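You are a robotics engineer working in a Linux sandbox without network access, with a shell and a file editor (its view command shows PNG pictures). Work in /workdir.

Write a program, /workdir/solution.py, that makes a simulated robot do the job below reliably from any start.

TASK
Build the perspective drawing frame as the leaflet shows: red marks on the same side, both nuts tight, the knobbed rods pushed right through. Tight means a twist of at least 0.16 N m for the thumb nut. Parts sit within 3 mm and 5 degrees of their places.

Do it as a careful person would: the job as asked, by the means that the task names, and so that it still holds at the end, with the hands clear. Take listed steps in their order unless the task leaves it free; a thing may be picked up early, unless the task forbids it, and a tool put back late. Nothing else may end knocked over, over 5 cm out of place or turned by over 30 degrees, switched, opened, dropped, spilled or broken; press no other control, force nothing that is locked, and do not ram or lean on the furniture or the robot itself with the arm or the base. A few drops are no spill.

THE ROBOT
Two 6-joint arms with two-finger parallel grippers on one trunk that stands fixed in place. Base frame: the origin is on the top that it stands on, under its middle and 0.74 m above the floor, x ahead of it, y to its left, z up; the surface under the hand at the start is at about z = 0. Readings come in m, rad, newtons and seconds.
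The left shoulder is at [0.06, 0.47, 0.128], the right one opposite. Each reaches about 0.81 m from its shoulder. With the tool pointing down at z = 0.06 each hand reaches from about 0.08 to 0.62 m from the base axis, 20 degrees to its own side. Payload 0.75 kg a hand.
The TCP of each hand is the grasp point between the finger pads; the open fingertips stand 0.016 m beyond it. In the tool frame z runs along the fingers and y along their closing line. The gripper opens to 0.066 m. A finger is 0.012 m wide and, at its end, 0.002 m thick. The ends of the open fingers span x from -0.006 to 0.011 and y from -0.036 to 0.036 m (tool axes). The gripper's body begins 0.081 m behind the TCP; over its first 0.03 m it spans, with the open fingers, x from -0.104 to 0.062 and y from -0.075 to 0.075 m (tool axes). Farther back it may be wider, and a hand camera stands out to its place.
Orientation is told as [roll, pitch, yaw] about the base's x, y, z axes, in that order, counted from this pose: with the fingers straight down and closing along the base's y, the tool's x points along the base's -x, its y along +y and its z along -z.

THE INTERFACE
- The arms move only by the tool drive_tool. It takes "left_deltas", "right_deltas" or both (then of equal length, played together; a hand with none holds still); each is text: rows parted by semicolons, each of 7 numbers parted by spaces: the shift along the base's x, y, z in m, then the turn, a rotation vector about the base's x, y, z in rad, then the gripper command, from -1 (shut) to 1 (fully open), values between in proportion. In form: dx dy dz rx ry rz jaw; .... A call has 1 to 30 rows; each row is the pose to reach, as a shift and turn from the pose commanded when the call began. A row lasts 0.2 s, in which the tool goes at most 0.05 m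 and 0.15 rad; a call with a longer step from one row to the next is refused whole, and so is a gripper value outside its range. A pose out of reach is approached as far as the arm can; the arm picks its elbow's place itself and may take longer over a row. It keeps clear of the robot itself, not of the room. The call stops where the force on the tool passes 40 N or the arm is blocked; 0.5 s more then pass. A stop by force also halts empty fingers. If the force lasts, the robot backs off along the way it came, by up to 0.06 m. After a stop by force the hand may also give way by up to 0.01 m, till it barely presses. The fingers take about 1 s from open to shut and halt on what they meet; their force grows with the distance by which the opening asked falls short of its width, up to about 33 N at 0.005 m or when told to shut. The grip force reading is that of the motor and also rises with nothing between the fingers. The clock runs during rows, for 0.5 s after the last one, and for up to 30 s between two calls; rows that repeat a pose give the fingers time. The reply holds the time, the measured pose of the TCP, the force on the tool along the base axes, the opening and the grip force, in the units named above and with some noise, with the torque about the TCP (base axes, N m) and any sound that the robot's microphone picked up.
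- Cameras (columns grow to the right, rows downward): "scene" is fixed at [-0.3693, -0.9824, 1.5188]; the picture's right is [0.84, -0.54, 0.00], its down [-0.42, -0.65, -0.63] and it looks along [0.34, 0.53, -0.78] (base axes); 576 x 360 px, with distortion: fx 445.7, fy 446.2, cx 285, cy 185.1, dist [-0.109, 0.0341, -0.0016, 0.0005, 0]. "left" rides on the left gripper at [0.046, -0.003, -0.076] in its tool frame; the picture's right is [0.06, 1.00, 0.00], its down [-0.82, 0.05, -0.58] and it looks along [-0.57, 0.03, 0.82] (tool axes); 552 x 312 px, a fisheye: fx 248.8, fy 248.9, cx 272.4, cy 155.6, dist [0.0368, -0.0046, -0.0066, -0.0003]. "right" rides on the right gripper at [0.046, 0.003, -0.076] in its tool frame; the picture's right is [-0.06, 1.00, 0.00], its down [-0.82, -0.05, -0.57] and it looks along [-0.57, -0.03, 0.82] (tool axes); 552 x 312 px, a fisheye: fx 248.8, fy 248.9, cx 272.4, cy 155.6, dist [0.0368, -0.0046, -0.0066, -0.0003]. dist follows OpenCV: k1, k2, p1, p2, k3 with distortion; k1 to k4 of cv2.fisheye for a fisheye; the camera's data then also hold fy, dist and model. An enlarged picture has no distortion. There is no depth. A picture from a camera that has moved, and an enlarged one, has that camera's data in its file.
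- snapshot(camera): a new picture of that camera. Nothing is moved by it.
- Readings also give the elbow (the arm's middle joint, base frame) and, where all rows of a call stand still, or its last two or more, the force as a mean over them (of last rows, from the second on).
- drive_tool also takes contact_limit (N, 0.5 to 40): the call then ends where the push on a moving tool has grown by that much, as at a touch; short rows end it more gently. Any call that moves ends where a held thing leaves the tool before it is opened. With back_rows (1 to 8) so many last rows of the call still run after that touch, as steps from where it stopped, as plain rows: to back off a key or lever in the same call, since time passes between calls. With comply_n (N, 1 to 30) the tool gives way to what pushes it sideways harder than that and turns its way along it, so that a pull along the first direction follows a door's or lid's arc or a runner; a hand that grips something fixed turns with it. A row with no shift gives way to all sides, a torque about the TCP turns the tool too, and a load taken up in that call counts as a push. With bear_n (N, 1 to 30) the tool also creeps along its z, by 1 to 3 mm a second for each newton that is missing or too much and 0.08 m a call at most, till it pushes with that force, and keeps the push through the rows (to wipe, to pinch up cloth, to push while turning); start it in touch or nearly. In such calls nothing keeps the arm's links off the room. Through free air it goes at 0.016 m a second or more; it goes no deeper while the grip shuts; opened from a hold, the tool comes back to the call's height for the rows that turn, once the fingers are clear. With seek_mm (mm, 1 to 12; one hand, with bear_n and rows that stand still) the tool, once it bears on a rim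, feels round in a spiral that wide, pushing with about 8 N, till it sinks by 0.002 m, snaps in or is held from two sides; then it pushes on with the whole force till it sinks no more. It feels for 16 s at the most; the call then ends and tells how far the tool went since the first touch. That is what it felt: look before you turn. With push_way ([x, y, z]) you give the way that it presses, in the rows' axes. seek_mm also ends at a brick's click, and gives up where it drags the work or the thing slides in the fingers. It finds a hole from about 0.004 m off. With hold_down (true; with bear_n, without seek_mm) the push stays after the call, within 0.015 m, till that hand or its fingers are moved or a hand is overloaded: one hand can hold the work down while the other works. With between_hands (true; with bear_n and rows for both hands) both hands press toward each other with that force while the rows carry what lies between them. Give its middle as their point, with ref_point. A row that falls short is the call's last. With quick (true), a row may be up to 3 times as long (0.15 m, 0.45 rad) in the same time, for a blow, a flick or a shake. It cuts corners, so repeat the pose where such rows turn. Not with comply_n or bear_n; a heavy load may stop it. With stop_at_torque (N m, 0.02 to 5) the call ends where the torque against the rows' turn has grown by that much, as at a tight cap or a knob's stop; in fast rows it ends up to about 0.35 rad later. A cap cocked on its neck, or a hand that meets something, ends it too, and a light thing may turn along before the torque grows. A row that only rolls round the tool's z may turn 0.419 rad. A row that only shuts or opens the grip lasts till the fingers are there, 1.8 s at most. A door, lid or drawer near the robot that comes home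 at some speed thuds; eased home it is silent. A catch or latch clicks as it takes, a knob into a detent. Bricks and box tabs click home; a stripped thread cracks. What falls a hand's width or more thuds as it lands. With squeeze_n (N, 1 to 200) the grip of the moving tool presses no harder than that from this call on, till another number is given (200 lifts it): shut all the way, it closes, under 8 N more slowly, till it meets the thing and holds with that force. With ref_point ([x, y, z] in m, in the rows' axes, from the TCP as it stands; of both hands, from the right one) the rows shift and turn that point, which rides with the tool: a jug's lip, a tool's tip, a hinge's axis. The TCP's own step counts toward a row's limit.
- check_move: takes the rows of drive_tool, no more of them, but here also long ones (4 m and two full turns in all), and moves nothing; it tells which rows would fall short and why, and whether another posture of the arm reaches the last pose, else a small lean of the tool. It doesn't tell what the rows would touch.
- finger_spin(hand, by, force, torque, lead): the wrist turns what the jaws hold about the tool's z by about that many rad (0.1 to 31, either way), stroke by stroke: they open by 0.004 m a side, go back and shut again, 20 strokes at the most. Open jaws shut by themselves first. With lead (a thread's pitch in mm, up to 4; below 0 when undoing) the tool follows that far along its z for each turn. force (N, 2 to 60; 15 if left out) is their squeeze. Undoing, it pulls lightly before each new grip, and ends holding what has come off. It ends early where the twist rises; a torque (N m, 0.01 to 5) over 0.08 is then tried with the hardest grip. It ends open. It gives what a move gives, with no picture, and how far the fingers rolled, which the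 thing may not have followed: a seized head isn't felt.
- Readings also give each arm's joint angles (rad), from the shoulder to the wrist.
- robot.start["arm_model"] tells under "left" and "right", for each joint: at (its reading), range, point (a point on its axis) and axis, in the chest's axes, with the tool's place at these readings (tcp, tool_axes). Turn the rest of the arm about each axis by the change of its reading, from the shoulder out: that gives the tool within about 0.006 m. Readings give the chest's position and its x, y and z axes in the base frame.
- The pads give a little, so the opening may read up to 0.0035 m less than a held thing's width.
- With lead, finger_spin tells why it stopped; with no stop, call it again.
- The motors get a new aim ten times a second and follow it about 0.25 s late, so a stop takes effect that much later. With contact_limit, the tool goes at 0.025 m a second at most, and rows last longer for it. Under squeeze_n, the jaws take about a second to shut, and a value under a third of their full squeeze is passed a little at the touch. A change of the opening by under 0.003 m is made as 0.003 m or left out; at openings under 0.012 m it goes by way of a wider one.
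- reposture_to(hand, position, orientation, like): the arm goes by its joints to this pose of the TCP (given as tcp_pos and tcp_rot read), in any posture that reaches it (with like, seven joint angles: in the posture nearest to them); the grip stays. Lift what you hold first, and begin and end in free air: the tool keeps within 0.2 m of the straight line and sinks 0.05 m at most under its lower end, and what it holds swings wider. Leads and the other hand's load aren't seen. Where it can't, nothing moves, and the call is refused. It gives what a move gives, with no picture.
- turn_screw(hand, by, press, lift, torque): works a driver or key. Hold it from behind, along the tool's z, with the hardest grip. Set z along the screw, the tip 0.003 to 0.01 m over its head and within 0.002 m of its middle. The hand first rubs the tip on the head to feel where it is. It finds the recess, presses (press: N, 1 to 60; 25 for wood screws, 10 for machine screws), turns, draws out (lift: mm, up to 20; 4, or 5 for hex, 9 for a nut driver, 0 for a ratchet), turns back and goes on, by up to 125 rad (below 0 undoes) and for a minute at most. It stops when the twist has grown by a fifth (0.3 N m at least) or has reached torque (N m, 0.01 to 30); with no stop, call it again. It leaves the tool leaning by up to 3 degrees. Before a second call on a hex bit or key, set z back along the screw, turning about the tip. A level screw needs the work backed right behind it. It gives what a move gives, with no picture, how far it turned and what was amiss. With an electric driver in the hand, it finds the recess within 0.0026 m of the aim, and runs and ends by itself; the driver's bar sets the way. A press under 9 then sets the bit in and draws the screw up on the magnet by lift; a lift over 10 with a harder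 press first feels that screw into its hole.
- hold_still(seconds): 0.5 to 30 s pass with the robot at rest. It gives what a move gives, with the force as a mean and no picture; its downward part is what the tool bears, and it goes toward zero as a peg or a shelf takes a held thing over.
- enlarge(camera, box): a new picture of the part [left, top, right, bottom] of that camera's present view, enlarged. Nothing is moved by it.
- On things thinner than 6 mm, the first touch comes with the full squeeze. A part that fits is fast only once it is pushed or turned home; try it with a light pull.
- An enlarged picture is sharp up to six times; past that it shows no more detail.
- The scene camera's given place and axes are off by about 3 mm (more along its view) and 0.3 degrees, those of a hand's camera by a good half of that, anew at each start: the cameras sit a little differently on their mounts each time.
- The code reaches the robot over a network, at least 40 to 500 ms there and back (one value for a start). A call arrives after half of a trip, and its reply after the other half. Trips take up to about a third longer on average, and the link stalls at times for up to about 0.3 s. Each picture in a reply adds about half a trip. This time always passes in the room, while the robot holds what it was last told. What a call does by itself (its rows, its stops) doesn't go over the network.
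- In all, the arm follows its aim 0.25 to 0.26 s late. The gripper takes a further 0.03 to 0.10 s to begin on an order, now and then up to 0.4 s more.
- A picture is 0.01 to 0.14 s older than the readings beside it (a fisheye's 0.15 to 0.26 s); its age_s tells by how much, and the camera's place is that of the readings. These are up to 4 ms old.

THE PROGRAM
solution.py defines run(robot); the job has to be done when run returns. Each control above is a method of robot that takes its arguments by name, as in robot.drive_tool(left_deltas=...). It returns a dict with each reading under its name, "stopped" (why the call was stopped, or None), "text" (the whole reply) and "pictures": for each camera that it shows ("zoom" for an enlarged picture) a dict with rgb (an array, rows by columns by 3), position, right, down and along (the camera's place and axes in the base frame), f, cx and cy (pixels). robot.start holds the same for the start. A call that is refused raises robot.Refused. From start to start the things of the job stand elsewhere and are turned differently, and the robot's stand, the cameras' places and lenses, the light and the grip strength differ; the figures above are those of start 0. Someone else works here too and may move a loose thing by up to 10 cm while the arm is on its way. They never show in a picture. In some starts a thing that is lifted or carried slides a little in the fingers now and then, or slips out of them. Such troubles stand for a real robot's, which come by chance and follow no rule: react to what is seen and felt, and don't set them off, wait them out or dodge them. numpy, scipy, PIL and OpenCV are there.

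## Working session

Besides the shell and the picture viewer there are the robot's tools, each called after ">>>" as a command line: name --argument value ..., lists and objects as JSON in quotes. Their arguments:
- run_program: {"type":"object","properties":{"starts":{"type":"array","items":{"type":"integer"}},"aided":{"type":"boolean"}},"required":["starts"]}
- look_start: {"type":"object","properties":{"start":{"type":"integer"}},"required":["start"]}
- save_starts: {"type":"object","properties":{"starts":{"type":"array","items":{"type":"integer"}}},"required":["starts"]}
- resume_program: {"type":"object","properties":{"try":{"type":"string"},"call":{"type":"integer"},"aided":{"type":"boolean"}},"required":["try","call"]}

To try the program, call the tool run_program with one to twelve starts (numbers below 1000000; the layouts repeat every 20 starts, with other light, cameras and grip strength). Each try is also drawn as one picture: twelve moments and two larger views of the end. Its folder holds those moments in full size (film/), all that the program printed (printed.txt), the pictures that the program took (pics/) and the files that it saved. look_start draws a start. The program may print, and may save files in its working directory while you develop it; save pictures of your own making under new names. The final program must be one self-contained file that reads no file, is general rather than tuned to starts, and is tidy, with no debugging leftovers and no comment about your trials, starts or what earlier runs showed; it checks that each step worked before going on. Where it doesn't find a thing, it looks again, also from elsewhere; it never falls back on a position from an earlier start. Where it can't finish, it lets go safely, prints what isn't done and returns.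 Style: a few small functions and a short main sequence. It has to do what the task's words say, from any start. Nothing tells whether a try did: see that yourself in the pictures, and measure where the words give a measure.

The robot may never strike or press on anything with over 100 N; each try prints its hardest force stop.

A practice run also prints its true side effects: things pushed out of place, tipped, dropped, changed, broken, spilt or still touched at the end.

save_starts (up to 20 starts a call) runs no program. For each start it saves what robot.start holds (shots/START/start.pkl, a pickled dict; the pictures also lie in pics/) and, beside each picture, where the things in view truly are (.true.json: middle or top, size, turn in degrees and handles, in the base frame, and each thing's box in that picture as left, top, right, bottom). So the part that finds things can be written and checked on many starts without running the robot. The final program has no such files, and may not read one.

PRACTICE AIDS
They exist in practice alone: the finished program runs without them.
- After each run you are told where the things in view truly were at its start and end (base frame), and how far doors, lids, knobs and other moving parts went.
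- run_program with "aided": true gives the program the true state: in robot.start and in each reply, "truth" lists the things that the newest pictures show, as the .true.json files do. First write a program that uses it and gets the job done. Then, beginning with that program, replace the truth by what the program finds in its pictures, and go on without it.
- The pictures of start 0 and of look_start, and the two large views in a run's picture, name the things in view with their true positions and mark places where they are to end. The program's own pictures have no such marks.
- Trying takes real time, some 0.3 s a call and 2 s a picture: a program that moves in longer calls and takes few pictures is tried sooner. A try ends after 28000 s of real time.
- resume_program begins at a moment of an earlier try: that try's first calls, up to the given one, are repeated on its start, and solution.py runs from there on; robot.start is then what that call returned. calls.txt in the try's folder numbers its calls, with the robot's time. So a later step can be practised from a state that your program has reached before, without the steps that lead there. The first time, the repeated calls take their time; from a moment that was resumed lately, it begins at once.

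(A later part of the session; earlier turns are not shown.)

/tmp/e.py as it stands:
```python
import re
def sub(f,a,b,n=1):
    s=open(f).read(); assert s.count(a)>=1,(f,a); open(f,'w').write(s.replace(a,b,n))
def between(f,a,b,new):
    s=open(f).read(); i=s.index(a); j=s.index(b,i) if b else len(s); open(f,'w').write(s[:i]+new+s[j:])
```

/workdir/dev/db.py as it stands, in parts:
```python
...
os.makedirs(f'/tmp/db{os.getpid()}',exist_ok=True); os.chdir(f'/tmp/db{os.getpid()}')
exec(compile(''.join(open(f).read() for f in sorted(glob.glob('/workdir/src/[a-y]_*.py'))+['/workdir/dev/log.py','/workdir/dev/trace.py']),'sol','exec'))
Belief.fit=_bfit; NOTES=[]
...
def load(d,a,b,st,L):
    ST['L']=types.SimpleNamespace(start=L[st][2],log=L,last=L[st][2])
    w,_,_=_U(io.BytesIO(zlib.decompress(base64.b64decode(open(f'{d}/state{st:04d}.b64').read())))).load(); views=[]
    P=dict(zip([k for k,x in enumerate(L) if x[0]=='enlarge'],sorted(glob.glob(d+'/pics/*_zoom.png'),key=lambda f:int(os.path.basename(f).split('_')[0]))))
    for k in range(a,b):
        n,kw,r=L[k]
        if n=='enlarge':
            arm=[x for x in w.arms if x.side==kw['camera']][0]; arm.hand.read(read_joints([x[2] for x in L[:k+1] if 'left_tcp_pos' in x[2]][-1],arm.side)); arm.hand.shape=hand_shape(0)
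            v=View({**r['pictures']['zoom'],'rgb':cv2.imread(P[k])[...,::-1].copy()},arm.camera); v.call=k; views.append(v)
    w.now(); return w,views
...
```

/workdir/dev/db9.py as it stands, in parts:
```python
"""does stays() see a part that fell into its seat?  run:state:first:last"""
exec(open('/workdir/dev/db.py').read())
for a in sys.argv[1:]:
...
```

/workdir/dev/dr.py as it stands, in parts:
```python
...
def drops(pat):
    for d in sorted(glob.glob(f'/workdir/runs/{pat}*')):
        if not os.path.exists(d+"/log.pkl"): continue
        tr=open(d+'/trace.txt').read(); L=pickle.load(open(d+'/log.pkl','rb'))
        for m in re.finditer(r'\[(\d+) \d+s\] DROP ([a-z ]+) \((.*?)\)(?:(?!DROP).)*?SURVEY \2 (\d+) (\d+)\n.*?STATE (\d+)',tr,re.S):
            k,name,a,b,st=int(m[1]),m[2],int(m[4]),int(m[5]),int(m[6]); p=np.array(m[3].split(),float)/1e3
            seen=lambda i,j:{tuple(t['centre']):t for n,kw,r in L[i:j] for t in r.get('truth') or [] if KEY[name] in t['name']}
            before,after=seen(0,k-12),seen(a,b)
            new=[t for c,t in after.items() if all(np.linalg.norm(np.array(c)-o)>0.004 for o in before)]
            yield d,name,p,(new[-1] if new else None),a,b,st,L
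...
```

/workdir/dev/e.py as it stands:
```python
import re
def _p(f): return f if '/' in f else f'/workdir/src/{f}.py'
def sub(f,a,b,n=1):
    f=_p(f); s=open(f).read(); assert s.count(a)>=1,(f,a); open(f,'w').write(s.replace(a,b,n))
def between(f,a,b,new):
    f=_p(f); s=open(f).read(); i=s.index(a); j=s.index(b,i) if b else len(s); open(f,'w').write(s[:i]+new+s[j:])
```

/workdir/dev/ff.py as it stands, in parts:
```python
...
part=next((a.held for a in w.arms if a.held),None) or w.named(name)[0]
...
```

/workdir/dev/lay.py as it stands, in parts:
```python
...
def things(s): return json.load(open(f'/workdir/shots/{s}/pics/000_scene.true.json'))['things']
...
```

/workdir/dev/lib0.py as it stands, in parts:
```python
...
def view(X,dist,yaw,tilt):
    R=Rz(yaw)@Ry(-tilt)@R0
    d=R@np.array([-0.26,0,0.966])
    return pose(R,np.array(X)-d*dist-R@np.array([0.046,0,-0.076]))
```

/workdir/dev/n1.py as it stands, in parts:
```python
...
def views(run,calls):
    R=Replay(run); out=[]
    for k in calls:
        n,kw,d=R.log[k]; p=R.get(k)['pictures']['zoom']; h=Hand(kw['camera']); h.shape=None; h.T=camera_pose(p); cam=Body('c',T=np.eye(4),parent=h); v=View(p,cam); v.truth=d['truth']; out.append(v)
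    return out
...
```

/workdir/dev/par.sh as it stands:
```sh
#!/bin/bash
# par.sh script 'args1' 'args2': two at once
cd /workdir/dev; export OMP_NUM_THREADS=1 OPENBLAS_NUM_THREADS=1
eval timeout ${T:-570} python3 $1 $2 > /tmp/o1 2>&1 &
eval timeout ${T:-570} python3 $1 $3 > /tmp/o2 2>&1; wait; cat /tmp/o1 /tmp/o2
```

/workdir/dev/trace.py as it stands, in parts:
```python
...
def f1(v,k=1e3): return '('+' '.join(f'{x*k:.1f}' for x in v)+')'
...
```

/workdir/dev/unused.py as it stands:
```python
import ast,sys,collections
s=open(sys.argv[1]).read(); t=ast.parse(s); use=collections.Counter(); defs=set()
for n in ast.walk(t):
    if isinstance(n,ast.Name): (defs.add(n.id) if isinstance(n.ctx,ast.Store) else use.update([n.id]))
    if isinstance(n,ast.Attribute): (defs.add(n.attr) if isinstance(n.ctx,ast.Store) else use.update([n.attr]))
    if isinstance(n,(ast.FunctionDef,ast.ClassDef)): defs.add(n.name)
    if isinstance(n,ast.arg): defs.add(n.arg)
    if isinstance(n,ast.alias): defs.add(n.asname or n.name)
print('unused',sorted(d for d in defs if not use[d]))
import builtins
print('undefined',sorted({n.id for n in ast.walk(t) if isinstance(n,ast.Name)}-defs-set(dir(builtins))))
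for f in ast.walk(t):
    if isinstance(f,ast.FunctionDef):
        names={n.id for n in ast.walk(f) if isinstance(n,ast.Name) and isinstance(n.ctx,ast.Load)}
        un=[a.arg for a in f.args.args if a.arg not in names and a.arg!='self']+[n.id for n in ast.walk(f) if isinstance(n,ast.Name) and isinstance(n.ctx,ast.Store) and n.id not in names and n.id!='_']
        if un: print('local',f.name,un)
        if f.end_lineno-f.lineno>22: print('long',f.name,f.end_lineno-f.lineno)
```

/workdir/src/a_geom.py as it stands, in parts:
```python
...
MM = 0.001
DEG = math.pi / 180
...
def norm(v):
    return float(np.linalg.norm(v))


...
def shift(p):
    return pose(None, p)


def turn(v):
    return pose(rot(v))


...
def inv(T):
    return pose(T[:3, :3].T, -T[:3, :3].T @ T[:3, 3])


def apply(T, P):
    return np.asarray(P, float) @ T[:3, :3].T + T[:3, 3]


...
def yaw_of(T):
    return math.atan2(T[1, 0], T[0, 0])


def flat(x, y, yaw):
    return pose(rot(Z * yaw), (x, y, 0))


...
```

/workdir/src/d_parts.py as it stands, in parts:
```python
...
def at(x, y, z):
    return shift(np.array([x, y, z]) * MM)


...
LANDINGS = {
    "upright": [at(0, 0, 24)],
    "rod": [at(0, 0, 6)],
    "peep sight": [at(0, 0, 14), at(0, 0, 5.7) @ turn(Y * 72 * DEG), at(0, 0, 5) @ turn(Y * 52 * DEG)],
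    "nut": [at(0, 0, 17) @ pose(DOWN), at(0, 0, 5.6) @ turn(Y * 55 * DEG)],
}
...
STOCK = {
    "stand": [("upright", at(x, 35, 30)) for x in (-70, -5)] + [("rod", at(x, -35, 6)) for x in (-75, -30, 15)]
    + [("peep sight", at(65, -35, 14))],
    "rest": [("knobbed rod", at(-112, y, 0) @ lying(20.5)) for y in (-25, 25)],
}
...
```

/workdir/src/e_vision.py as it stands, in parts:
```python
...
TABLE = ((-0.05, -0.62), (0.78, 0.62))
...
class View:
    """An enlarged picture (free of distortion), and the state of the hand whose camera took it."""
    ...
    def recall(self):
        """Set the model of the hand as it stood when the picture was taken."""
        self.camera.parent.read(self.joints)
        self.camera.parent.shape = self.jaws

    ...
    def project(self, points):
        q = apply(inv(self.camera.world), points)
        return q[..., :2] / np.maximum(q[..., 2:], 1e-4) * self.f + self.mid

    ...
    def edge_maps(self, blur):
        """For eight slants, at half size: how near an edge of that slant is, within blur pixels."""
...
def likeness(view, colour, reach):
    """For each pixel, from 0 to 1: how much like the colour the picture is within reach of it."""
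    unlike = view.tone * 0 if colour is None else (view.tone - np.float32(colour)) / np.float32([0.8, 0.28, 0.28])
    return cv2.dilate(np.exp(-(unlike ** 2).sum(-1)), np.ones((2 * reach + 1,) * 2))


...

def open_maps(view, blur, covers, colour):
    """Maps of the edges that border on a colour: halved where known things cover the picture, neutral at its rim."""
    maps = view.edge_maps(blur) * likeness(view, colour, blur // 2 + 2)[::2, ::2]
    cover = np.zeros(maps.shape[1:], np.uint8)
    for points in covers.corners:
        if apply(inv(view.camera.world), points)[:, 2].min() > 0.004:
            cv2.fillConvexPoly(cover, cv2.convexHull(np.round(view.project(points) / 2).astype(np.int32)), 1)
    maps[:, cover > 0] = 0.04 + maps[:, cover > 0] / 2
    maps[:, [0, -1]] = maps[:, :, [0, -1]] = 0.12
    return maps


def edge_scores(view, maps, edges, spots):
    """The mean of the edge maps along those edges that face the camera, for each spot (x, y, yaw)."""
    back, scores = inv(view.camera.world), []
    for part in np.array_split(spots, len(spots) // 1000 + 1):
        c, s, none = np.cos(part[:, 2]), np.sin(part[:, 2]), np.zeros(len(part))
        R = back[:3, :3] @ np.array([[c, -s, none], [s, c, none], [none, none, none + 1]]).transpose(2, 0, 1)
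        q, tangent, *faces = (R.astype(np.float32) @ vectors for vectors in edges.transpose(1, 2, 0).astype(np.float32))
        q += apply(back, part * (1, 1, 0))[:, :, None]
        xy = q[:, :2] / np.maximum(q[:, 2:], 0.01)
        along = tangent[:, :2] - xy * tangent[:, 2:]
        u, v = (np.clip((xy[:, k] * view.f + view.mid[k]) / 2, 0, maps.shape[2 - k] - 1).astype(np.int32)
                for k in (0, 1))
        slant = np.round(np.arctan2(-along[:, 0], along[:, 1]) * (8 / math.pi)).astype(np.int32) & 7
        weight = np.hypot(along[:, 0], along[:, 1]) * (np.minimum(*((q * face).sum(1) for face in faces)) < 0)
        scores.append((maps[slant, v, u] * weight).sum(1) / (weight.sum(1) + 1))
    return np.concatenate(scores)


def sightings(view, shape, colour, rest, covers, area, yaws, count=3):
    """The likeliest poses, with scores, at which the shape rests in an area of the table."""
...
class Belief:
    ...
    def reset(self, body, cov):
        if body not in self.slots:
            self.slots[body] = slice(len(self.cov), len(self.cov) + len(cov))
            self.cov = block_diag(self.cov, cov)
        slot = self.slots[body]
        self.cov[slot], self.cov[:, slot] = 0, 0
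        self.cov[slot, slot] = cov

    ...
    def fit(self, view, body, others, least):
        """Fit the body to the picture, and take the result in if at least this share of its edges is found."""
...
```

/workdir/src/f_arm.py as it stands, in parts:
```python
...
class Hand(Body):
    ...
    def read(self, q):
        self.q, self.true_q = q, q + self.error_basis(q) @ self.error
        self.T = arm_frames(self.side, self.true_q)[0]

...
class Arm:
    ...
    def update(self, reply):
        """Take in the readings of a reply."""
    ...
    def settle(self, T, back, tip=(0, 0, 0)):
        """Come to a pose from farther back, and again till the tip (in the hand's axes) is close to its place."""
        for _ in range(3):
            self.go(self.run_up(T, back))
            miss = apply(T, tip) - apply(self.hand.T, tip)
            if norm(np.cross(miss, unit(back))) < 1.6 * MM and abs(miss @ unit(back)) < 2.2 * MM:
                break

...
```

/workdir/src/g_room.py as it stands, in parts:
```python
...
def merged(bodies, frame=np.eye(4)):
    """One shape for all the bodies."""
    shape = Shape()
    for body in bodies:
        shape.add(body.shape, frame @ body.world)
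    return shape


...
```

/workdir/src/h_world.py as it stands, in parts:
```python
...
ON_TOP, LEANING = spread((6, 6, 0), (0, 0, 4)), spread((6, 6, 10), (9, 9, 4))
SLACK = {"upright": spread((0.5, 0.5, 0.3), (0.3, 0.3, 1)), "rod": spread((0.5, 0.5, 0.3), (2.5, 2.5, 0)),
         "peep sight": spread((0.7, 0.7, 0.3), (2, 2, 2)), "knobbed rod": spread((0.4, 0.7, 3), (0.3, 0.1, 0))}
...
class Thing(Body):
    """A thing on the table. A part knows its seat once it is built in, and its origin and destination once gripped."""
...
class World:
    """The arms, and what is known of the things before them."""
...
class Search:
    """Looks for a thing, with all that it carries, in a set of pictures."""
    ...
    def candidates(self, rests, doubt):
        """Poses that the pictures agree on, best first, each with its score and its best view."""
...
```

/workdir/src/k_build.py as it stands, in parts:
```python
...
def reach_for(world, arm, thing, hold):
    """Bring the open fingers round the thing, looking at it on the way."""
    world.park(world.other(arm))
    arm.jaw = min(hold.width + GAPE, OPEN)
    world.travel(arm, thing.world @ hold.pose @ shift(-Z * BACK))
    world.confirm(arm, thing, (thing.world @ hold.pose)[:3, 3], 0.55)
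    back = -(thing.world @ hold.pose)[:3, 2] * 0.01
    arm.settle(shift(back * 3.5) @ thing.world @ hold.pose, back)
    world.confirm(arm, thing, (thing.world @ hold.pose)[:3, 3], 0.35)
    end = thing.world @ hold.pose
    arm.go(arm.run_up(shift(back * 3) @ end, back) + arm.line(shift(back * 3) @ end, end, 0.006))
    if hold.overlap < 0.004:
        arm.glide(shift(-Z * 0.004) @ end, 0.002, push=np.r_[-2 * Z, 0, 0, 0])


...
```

```bash
cd /workdir; cp -r src keep/src_053; cat > /tmp/ed.py <<'EOF'
exec(open('/workdir/dev/e.py').read())
between('e_vision','def open_maps(','def edge_scores(','''def open_maps(view, blur, covers, colour, floor):
    """Maps of the edges that border on a colour; neutral at the picture's rim and behind the hand.

    They are halved along the outlines of known things, and within those that stand higher than the floor.
    """
    maps = view.edge_maps(blur) * likeness(view, colour, blur // 2 + 2)[::2, ::2]
    cover = np.zeros(maps.shape[1:], np.uint8)
    for mark, shape in ((1, covers), (2, merged([view.camera.parent]))):
        for points in shape.corners:
            if apply(inv(view.camera.world), points)[:, 2].min() > 0.004:
                hull = cv2.convexHull(np.round(view.project(points) / 2).astype(np.int32))
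                cv2.polylines(cover, [hull], True, mark, blur // 2 + 1)
                if points[:, 2].max() > floor + 5 * MM:
                    cv2.fillConvexPoly(cover, hull, mark)
    maps[:, cover == 1] = 0.04 + maps[:, cover == 1] / 2
    maps[:, cover == 2] = maps[:, [0, -1]] = maps[:, :, [0, -1]] = 0.12
    return maps


''')
sub('e_vision','open_maps(view, blur, covers, colour)\n','open_maps(view, blur, covers, colour, points[:, 2].min())\n')
sub('i_carry' if 0 else 'k_build','if hold.overlap < 0.004:','if hold.overlap < 0.004 and thing.parent is None:')
EOF
python3 /tmp/ed.py; cat > /tmp/t.py <<'EOF'
import sys; sys.argv=['','052_start452','804','874','897','peep sight']; exec(open('/workdir/dev/ff.py').read())
for tops in ([0,37],):
    rests=[shift(Z*top*MM)@rest for rest in part.kind.rests+LANDINGS.get(part.name,[]) for top in tops]
    t=time.process_time(); s=Search(w,part,views); c=s.candidates(rests,LEANING); print(tops,[(round(f[0]),f[1].call,f1(f[2][:3,3])) for f in c[:4]],round(time.process_time()-t))
rest=at(0,0,42.7)@turn(Y*72*DEG)
for v in views:
    if v.call not in (874,876,889,890): continue
    v.recall(); covers=merged(s.known+[v.camera.parent])
    print(v.call,[(round(float(a),2),f1(b[:2,3])) for a,b in sightings(v,s.shape,s.colour,rest,covers,TABLE,(0,2*math.pi))])
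EOF
python3 /tmp/t.py; cd dev;  T=400 ./par.sh db1.py "'03[68]_' 'peep sight' nut post" "'0[34][790]_' 'peep sight' nut post" > /tmp/new.txt; cut -c1-120 /tmp/new.txt
```

```text
[{'name': 'peep sight', 'centre': [0.166, 0.098, 0.039], 'size': [0.036, 0.005, 0.058], 'yaw': -101.0, 'tilt': 73, 'foot_top_z': [0.013, 0.064]}]
[0, 37] [(15, 874, '(169.7 132.8 41.5)'), (10, 889, '(167.8 112.6 40.3)')] 48
874 [(0.37, '(162.5 78.4)'), (0.33, '(169.4 132.4)'), (0.22, '(281.0 278.2)')]
876 [(0.47, '(36.9 32.9)'), (0.43, '(-6.0 35.2)'), (0.43, '(-10.4 34.3)')]
889 [(0.52, '(167.5 113.9)'), (0.43, '(158.6 67.9)'), (0.4, '(0.3 -35.7)')]
890 [(0.71, '(614.8 597.6)'), (0.71, '(513.3 445.3)'), (0.71, '(551.7 503.0)')]
340 nut  (-3 3 5)t180/180 < 34:t180 13:t2 6:t0 | z34t180 15s
340 nut  (-2 3 5)t180/180 < 33:t180 27:t179 10:t3 | z34t180 16s
340 post  (4 -1 -0)t0/0 < 37:t0 13:X 1:X | z31t0 15s
340 peep  X < 2:X -3:X -3:t72 | z24t133 30s
341 nut  (-9 -0 2)t7/31 < 4:t2 -6:X -8:t61 | z43t31 30s
341 nut  (-7 -2 2)t7/31 < 3:t2 -6:t59 -8:t57 | z35t55 22s
341 post  (2 -2 1)t0/0 < 82:t1 -30:X | z68t0 14s
341 peep  (2 1 2)t91/90 < 23:t89 6:X 1:X | z3t90 27s
346 nut  (-2 -7 1)t91/90 < 27:t91 | z48t90 16s
346 nut  (1 -6 2)t91/90 < 28:t91 | z48t90 18s
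346 post  (1 2 9)t1/0 < 31:t2 26:t3 -15:X | z42t0 14s
346 peep  (1 1 1)t91/90 < 41:t94 2:X 1:X | z3t90 33s
349 nut  X < | z47t63 26s
349 nut  (0 -1 3)t179/180 < 26:t179 11:t0 2:t1 | z34t180 15s
349 post  (2 1 -0)t0/0 < 42:t1 10:X -26:X | z31t0 14s
349 peep  (5 -2 4)t87/90 < 49:t87 1:X 1:X | z3t90 18s
351 post stays (-11 12 0)t1/0 < | z31t0 0s
351 peep  (-3 0 2)t88/90 < 33:t87 -1:X -2:X | z3t90 20s
352 nut  (-5 -3 2)t2/0 < 34:t1 -9:t55 -12:X | z9t0 16s
352 nut  X < -9:X -9:t2 -21:t179 | z9t0 23s
342 nut  (-2 -2 -1)t4/0 < 59:t1 -15:t52 | z40t0 11s
342 nut  (-3 3 0)t4/0 < 40:t2 37:t1 -8:t63 | z40t0 8s
342 post  (3 3 0)t1/0 < 59:t4 46:t3 36:t6 | z42t0 8s
342 peep  X < | z38t75 12s
343 nut  (0 0 -1)t55/55 < 31:t54 -11:t1 | z10t55 12s
343 nut  (0 -1 1)t4/0 < 57:t1 38:t55 -10:t178 | z34t0 11s
343 post  (-1 1 1)t0/0 < 85:t1 68:t3 67:t4 | z42t0 8s
343 peep  (-0 -0 -1)t80/80 < 69:t73 4:t52 1:t53 | z41t80 11s
344 nut  (-1 -1 -3)t179/180 < 45:t180 17:t1 | z9t180 11s
344 nut  (1 -0 -3)t6/0 < 61:t1 | z40t0 10s
344 post  (0 3 -1)t0/0 < 78:t1 | z56t0 10s
344 peep  (3 -1 -3)t89/90 < 57:t89 | z3t90 11s
347 nut  (1 1 -1)t3/0 < 24:t1 6:t89 -14:X | z11t90 11s
347 post  (-2 -0 -1)t0/0 < 92:t0 | z31t0 9s
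348 nut  (0 -0 -1)t90/90 < 33:t88 | z11t90 10s
348 nut  (1 2 0)t179/180 < 66:t178 60:t180 | z34t180 10s
348 post  (2 -0 1)t90/90 < 59:t89 54:t92 13:t87 | z36t90 6s
348 peep  (5 0 -1)t73/73 < 75:t70 | z51t73 9s
354 nut  (-0 -1 -2)t179/180 < 44:t180 | z9t180 9s
354 nut  (-3 0 1)t179/180 < 12:t179 -2:t2 -6:X | z9t180 14s
354 post  (9 -6 3)t90/90 < 94:t90 34:t89 -5:X | z8t90 11s
354 peep  (2 -2 1)t50/50 < 44:t53 40:t50 22:t54 | z47t50 13s
355 nut  (-2 -3 0)t179/180 < 26:t179 22:t180 | z34t180 12s
355 peep  X < | z18t62 13s
```

```bash
cd /workdir/dev; cat sv.py | cut -c1-260 | head -30; T=520 ./par.sh db1.py "'036_start34[016]' rod upright rail 'knobbed rod'" "'037_start34' rod upright rail 'knobbed rod'" > /tmp/new2.txt; python3 - <<'EOF'
import collections
def rd(f):
    D=collections.defaultdict(list)
    for l in open(f):
        p=l.split()
        if len(p)>2: D[p[0],p[1]].append(l.split('<')[0][9:].strip())
    return D
A,B=rd('/tmp/base.txt'),rd('/tmp/new2.txt')
n=0
for k in B:
    for a,b in zip(A[k],B[k]):
        n+=1
        if ('X' in a)!=('X' in b): print(k,a,'=>',b)
print(n,sum('X' in b for k in B for b in B[k]))
EOF
```

```text
def main(L):
    w=World(L)
    for arm in w.arms: arm.rise(HIGH)
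    w.survey(SURVEY); w.survey(SECOND_SURVEY)
('340', 'upri') (4 -3 4)t0/0 => X
63 4
```

```bash
cd /workdir/dev; cat > fa.py <<'EOF'
"""offline find_all on the first survey of recorded runs"""
exec(open('/workdir/dev/db.py').read())
class R:
    Refused=KeyError
    def __init__(s,start): s.start=start
    def reposture_to(s,**k): raise KeyError
for d in sorted(sum((glob.glob(f'/workdir/runs/{p}*') for p in sys.argv[1:]),[])):
    L=pickle.load(open(d+'/log.pkl','rb')); ST['L']=types.SimpleNamespace(start=L[0][2],log=L,last=L[0][2]); w=World(R(L[0][2])); views=[]
    P=list(zip([k for k,x in enumerate(L) if x[0]=='enlarge'],sorted(glob.glob(d+'/pics/*_zoom.png'),key=lambda f:int(os.path.basename(f).split('_')[0]))))[:14]; P=dict(P)
    for k in range(1,max(P)+1):
        n,kw,r=L[k]
        if n!='enlarge':
            for a in w.arms: a.update(r)
        else:
            a=w.arms[kw['camera']=='right']; v=View({**r['pictures']['zoom'],'rgb':cv2.imread(P[k])[...,::-1].copy()},a.camera); v.call=k; views.append(v)
            if L[k-1][0]!='enlarge': w.fit(v,a.hand,0.7)
    T={tuple(t['centre']):t for n,kw,r in L[:max(P)] for t in r.get('truth') or []}; out=[]
    for name in ["board","stand","rest","rail","leaflet","nut","nut","post"]:
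        thing=Thing(name); load=[Thing(kind,A,thing) for kind,A in STOCK.get(name,[])]; s=Search(w,thing,views,load); C=s.candidates(thing.kind.rests,ON_TOP)
        if not C: out.append(name+':NONE'); continue
        sc,v,A=C[0]; s.settle(flat(*A[:2,3],yaw_of(A))@max(thing.kind.rests,key=lambda rest:rest[2,:3]@A[2,:3]-abs(rest[2,3]-A[2,3])),ON_TOP,dict.fromkeys([v]+views)); w.things+=[thing,*load]
        for p in load: w.belief.reset(p,SLACK[p.name])
        m=apply(thing.world,(thing.shape.skin.min(0)+thing.shape.skin.max(0))/2); e=min([norm((m-t['centre'])[:2]) for t in T.values() if name in t['name']],default=9)
        out.append(f'{name[:3]} {sc:.0f}'+(f' OFF{e*1e3:.0f}' if e>0.015 else ''))
    print(d[-12:],' | '.join(out),flush=True)
EOF
T=570 ./par.sh fa.py "052_start44 052_start45" "035_start33 035_start32 048_start44"
```

```text
052_start445 boa 435 | sta 397 | res 292 | rai 129 | lea 385 | nut 27 | nut 20 | pos 59
052_start446 boa 737 | sta 345 | res 343 | rai 155 | lea 407 | nut 33 | nut 16 | pos 55
052_start447 boa 499 | sta 416 | res 360 | rai 148 | lea 389 | nut 57 | nut 43 | pos 16
052_start448 boa 185 | sta 417 | res 215 | rai 172 | lea 372 | nut 26 | nut 22 | pos 42
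052_start449 boa 317 | sta 301 | res 412 | rai 163 | lea 408 | nut 21 | nut 14 | pos 42
052_start450 boa 341 | sta 176 | res 351 | rai 180 | lea 397 | nut 50 | nut 21 | pos 32
052_start451 boa 468 | sta 361 | res 376 | rai 165 | lea 456 | nut 61 | nut 19 | pos 25
052_start452 boa 589 | sta 261 | res 317 | rai 94 | lea 435 | nut 28 | nut 18 | pos 67
052_start453 boa 273 | sta 348 | res 372 | rai 197 | lea 536 | nut 21 | nut 16 | pos 10 OFF567
035_start324 boa 531 | sta 286 | res 443 | rai 178 | lea 424 | nut 48 | nut 24 | pos 82
035_start325 boa 383 | sta 407 | res 322 | rai 182 | lea 388 | nut 28 | nut 17 | pos 56
035_start328 boa 171 | sta 437 | res 234 | rai 176 | lea 389 | nut 24 | nut 19 | pos 30
035_start329 boa 391 | sta 316 | res 417 | rai 205 | lea 504 | nut 37 | nut 17 | pos 45
035_start330 boa 364 | sta 171 | res 387 | rai 155 | lea 418 | nut 51 | nut 26 | pos 33
035_start331 boa 397 | sta 331 | res 334 | rai 186 | lea 470 | nut 65 | nut 16 | pos 24
035_start333 boa 245 | sta 335 | res 390 | rai 145 | lea 525 | nut 27 | nut 17 | pos 49
035_start336 boa 203 | sta 340 OFF16 | res 411 | rai 166 | lea 492 | nut 66 | nut 25 | pos 43
035_start338 boa 343 | sta 301 | res 284 | rai 191 | lea 440 | nut 23 | nut 15 | pos 62
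035_start339 boa 290 | sta 480 | res 284 | rai 272 | lea 378 OFF17 | nut 29 | nut 21 OFF17 | pos 38 OFF28
```

```bash
cd /workdir; grep "candidates -> post\|finds -> post" runs/052_start453/trace.txt runs/035_start339/trace.txt | cut -c1-200 | head; grep -h "finds" runs/035_start339/trace.txt | head -8; cd dev; sed "s#/workdir/src/#/workdir/keep/src_053/#" db.py > /tmp/db_old.py; sed "s#/workdir/dev/db.py#/tmp/db_old.py#" fa.py > /tmp/fa_old.py; T=300 ./par.sh /tmp/fa_old.py "052_start453 052_start447" "035_start339 035_start336"
```

```text
runs/052_start453/trace.txt:[37 102s] candidates -> post [(21, '(394.8 384.7 14.0)'), (10, '(282.2 -187.1 11.0)')]
runs/052_start453/trace.txt:[39 123s] finds -> post (397.1 384.5 27.9) yaw -41.8 z (-0.0 -0.0 1.0)
runs/035_start339/trace.txt:[41 144s] finds -> post (354.8 419.3 11.0) yaw 172.0 z (0.3 1.0 -0.0)
[30 54s] finds -> board (391.4 -23.8 22.2) yaw -172.1 z (-0.0 0.0 1.0)
[30 54s] finds -> stand (379.0 261.6 15.2) yaw -84.2 z (-0.0 0.0 1.0)
[30 54s] finds -> rest (449.0 -314.8 8.3) yaw -85.5 z (-0.0 0.0 1.0)
[30 54s] finds -> rail (294.3 -255.8 8.0) yaw 76.9 z (-0.0 -0.0 1.0)
[30 54s] finds -> leaflet (669.8 -3.7 93.1) yaw -89.7 z (0.0 -0.0 1.0)
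[34 95s] finds -> nut (495.7 -147.0 10.8) yaw 0.4 z (-0.0 -0.0 1.0)
[38 114s] finds -> nut (532.0 -317.2 10.8) yaw -9.6 z (-0.0 0.0 1.0)
[41 144s] finds -> post (354.8 419.3 11.0) yaw 172.0 z (0.3 1.0 -0.0)
052_start447 boa 498 | sta 416 | res 371 | rai 138 | lea 386 | nut 57 | nut 45 | pos 17
052_start453 boa 275 | sta 348 | res 372 | rai 197 | lea 512 | nut 16 | nut 17 | pos 21
035_start336 boa 203 | sta 340 OFF16 | res 409 | rai 166 | lea 492 | nut 65 | nut 24 | pos 45
035_start339 boa 275 | sta 482 | res 286 | rai 272 | lea 380 OFF17 | nut 30 | nut 23 OFF18 | pos 39 OFF26
```

```bash
cd /workdir; cat > /tmp/ed.py <<'EOF'
exec(open('/workdir/dev/e.py').read())
between('e_vision','def open_maps(','def edge_scores(','''def open_maps(view, blur, covers, colour, floor):
    """Maps of the edges that border on a colour: neutral at the picture's rim, and halved on known things.

    Of known things no higher than the floor, on which the thing in question may lie, only the outlines count.
    """
    maps = view.edge_maps(blur) * likeness(view, colour, blur // 2 + 2)[::2, ::2]
    cover = np.zeros(maps.shape[1:], np.uint8)
    for points in covers.corners:
        if apply(inv(view.camera.world), points)[:, 2].min() > 0.004:
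            hull = cv2.convexHull(np.round(view.project(points) / 2).astype(np.int32))
            if points[:, 2].max() > floor + 5 * MM:
                cv2.fillConvexPoly(cover, hull, 1)
            if floor > 20 * MM:
                cv2.polylines(cover, [hull], True, 1, blur // 2 + 1)
    maps[:, cover > 0] = 0.04 + maps[:, cover > 0] / 2
    maps[:, [0, -1]] = maps[:, :, [0, -1]] = 0.12
    return maps


''')
EOF
cp src/e_vision.py /tmp/e_vision_A.py; python3 /tmp/ed.py; export OMP_NUM_THREADS=1; python3 /tmp/t.py & cd dev; python3 fa.py 052_start453; wait
```

```text
[{'name': 'peep sight', 'centre': [0.166, 0.098, 0.039], 'size': [0.036, 0.005, 0.058], 'yaw': -101.0, 'tilt': 73, 'foot_top_z': [0.013, 0.064]}]
[0, 37] [(10, 889, '(167.8 112.6 40.3)'), (2, 876, '(161.4 74.9 41.2)'), (-2, 889, '(164.1 98.8 42.4)'), (-7, 874, '(166.6 82.9 45.2)')] 45
874 [(0.36, '(163.6 84.0)'), (0.36, '(379.5 103.4)'), (0.36, '(353.5 123.0)')]
876 [(0.47, '(36.9 32.9)'), (0.43, '(-6.0 35.2)'), (0.43, '(-10.4 34.3)')]
889 [(0.52, '(167.5 113.9)'), (0.43, '(158.3 64.4)'), (0.42, '(311.3 137.2)')]
890 [(0.72, '(567.5 529.6)'), (0.72, '(598.8 573.7)'), (0.72, '(595.6 570.5)')]
052_start453 boa 275 | sta 348 | res 372 | rai 197 | lea 511 | nut 18 | nut 17 | pos 7
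```

```bash
cd /workdir; cat > /tmp/ed.py <<'EOF'
exec(open('/workdir/dev/e.py').read())
sub('e_vision','''            if floor > 20 * MM:
''','''            else:
''')
sub('e_vision','open_maps(view, blur, covers, colour, points[:, 2].min())','open_maps(view, blur, covers, colour, apply(rest, shape.skin)[:, 2].min())')
EOF
python3 /tmp/ed.py; export OMP_NUM_THREADS=1; python3 /tmp/t.py & cd dev; python3 fa.py 052_start453; wait; T=400 ./par.sh db1.py "'036_start34[016]' 'peep sight' nut post" "'037_' 'peep sight' nut post" > /tmp/new.txt; cut -c1-120 /tmp/new.txt | grep "peep\| X <"
```

```text
[{'name': 'peep sight', 'centre': [0.166, 0.098, 0.039], 'size': [0.036, 0.005, 0.058], 'yaw': -101.0, 'tilt': 73, 'foot_top_z': [0.013, 0.064]}]
[0, 37] [(3, 876, '(161.5 74.8 41.1)'), (-1, 889, '(164.2 100.2 41.1)')] 44
874 [(0.5, '(361.8 115.8)'), (0.49, '(341.1 133.9)'), (0.49, '(386.2 95.1)')]
876 [(0.46, '(37.1 31.6)'), (0.43, '(-5.5 36.6)'), (0.42, '(-11.0 40.6)')]
889 [(0.58, '(473.4 -144.3)'), (0.54, '(443.7 -146.6)'), (0.53, '(409.6 -144.7)')]
890 [(0.72, '(614.6 597.4)'), (0.72, '(596.0 572.0)'), (0.72, '(627.9 618.4)')]
052_start453 boa 275 | sta 348 | res 372 | rai 197 | lea 511 | nut 18 | nut 17 | pos 10 OFF578
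340 peep  X < -1:X -2:t49 -2:X | z24t133 24s
341 peep  (1 1 2)t91/90 < 20:t90 13:X 5:X | z3t90 26s
346 peep  (1 2 1)t91/90 < 39:t95 3:X 2:X | z3t90 27s
342 peep  X < | z38t75 10s
343 peep  (-1 -0 -1)t80/80 < 63:t73 61:t75 0:t71 | z41t80 9s
344 peep  (3 -1 -3)t89/90 < 57:t89 | z3t90 9s
348 peep  (5 0 -2)t73/73 < 76:t71 70:t65 | z51t73 8s
354 peep  (2 -2 -0)t50/50 < 57:t49 40:t50 21:t54 | z47t50 9s
355 peep  X < -13:X -16:t90 | z18t62 11s
```

```bash
cd /workdir; cat > /tmp/ed.py <<'EOF'
exec(open('/workdir/dev/e.py').read())
between('e_vision','def open_maps(','def edge_scores(','''def open_maps(view, blur, covers, colour, floor):
    """Maps of the edges that border on a colour: neutral at the picture's rim, and halved on known things.

    For a search on a floor above the table, the things no higher than that are left open within their outlines.
    """
    maps = view.edge_maps(blur) * likeness(view, colour, blur // 2 + 2)[::2, ::2]
    cover, raised = np.zeros(maps.shape[1:], np.uint8), floor > 20 * MM
    for points in covers.corners:
        if apply(inv(view.camera.world), points)[:, 2].min() > 0.004:
            hull = cv2.convexHull(np.round(view.project(points) / 2).astype(np.int32))
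            if raised:
                cv2.polylines(cover, [hull], True, 1, blur // 2 + 1)
            if not raised or points[:, 2].max() > floor + 5 * MM:
                cv2.fillConvexPoly(cover, hull, 1)
    maps[:, cover > 0] = 0.04 + maps[:, cover > 0] / 2
    maps[:, [0, -1]] = maps[:, :, [0, -1]] = 0.12
    return maps


''')
EOF
python3 /tmp/ed.py; export OMP_NUM_THREADS=1; python3 /tmp/t.py & cd dev; python3 fa.py 052_start453; wait; cd ..; cat src/[a-y]_*.py > solution.py; python3 dev/unused.py solution.py; awk 'length>120' solution.py; wc -l solution.py; grep -n "def lying" -A4 src/*.py; head -20 solution.py
```

```text
[{'name': 'peep sight', 'centre': [0.166, 0.098, 0.039], 'size': [0.036, 0.005, 0.058], 'yaw': -101.0, 'tilt': 73, 'foot_top_z': [0.013, 0.064]}]
[0, 37] [(10, 889, '(167.8 112.6 40.3)'), (2, 876, '(161.4 74.9 41.2)'), (-2, 889, '(164.1 98.8 42.4)'), (-7, 874, '(166.6 82.9 45.2)')] 46
874 [(0.36, '(163.6 84.0)'), (0.36, '(379.5 103.4)'), (0.36, '(353.5 123.0)')]
876 [(0.47, '(36.9 32.9)'), (0.43, '(-6.0 35.2)'), (0.43, '(-10.4 34.3)')]
889 [(0.52, '(167.5 113.9)'), (0.43, '(158.3 64.4)'), (0.42, '(311.3 137.2)')]
890 [(0.72, '(567.5 529.6)'), (0.72, '(598.8 573.7)'), (0.72, '(595.6 570.5)')]
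052_start453 boa 275 | sta 348 | res 372 | rai 197 | lea 512 | nut 16 | nut 17 | pos 21
unused ['_']
undefined ['trouble']
long plan_carry 26
long plan_relay 24
long guesses 23
long route 27
2548 solution.py
src/d_parts.py:120:def lying(height, spin=0):
src/d_parts.py-121-    return at(0, 0, height) @ turn(Y * 90 * DEG) @ turn(Z * spin * DEG)
src/d_parts.py-122-
src/d_parts.py-123-
src/d_parts.py-124-def holds(places, widths, tilts, pad=np.eye(4)):
"""Builds the perspective drawing frame with two arms and their hand cameras.

The things on the table are found by fitting the edges of their known shapes to enlarged pictures. The same fits keep
correcting what the arms' readings are off by. The board is pushed to where both hands reach it; then each part is
fetched, brought to its seat in the leaflet's order, pressed home and looked at. A step that fails is made anew after a
fresh look at the table.
"""

import collections
import contextlib
import functools
import itertools
import math

import cv2
import numpy as np
from scipy.linalg import block_diag
from scipy.optimize import least_squares
from scipy.spatial import ConvexHull
from scipy.spatial.transform import Rotation
```

```bash
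cd /workdir; cp -r src keep/src_054; cp solution.py keep/solution_054.py; python3 -m py_compile solution.py && echo ok
```

```text
ok
```

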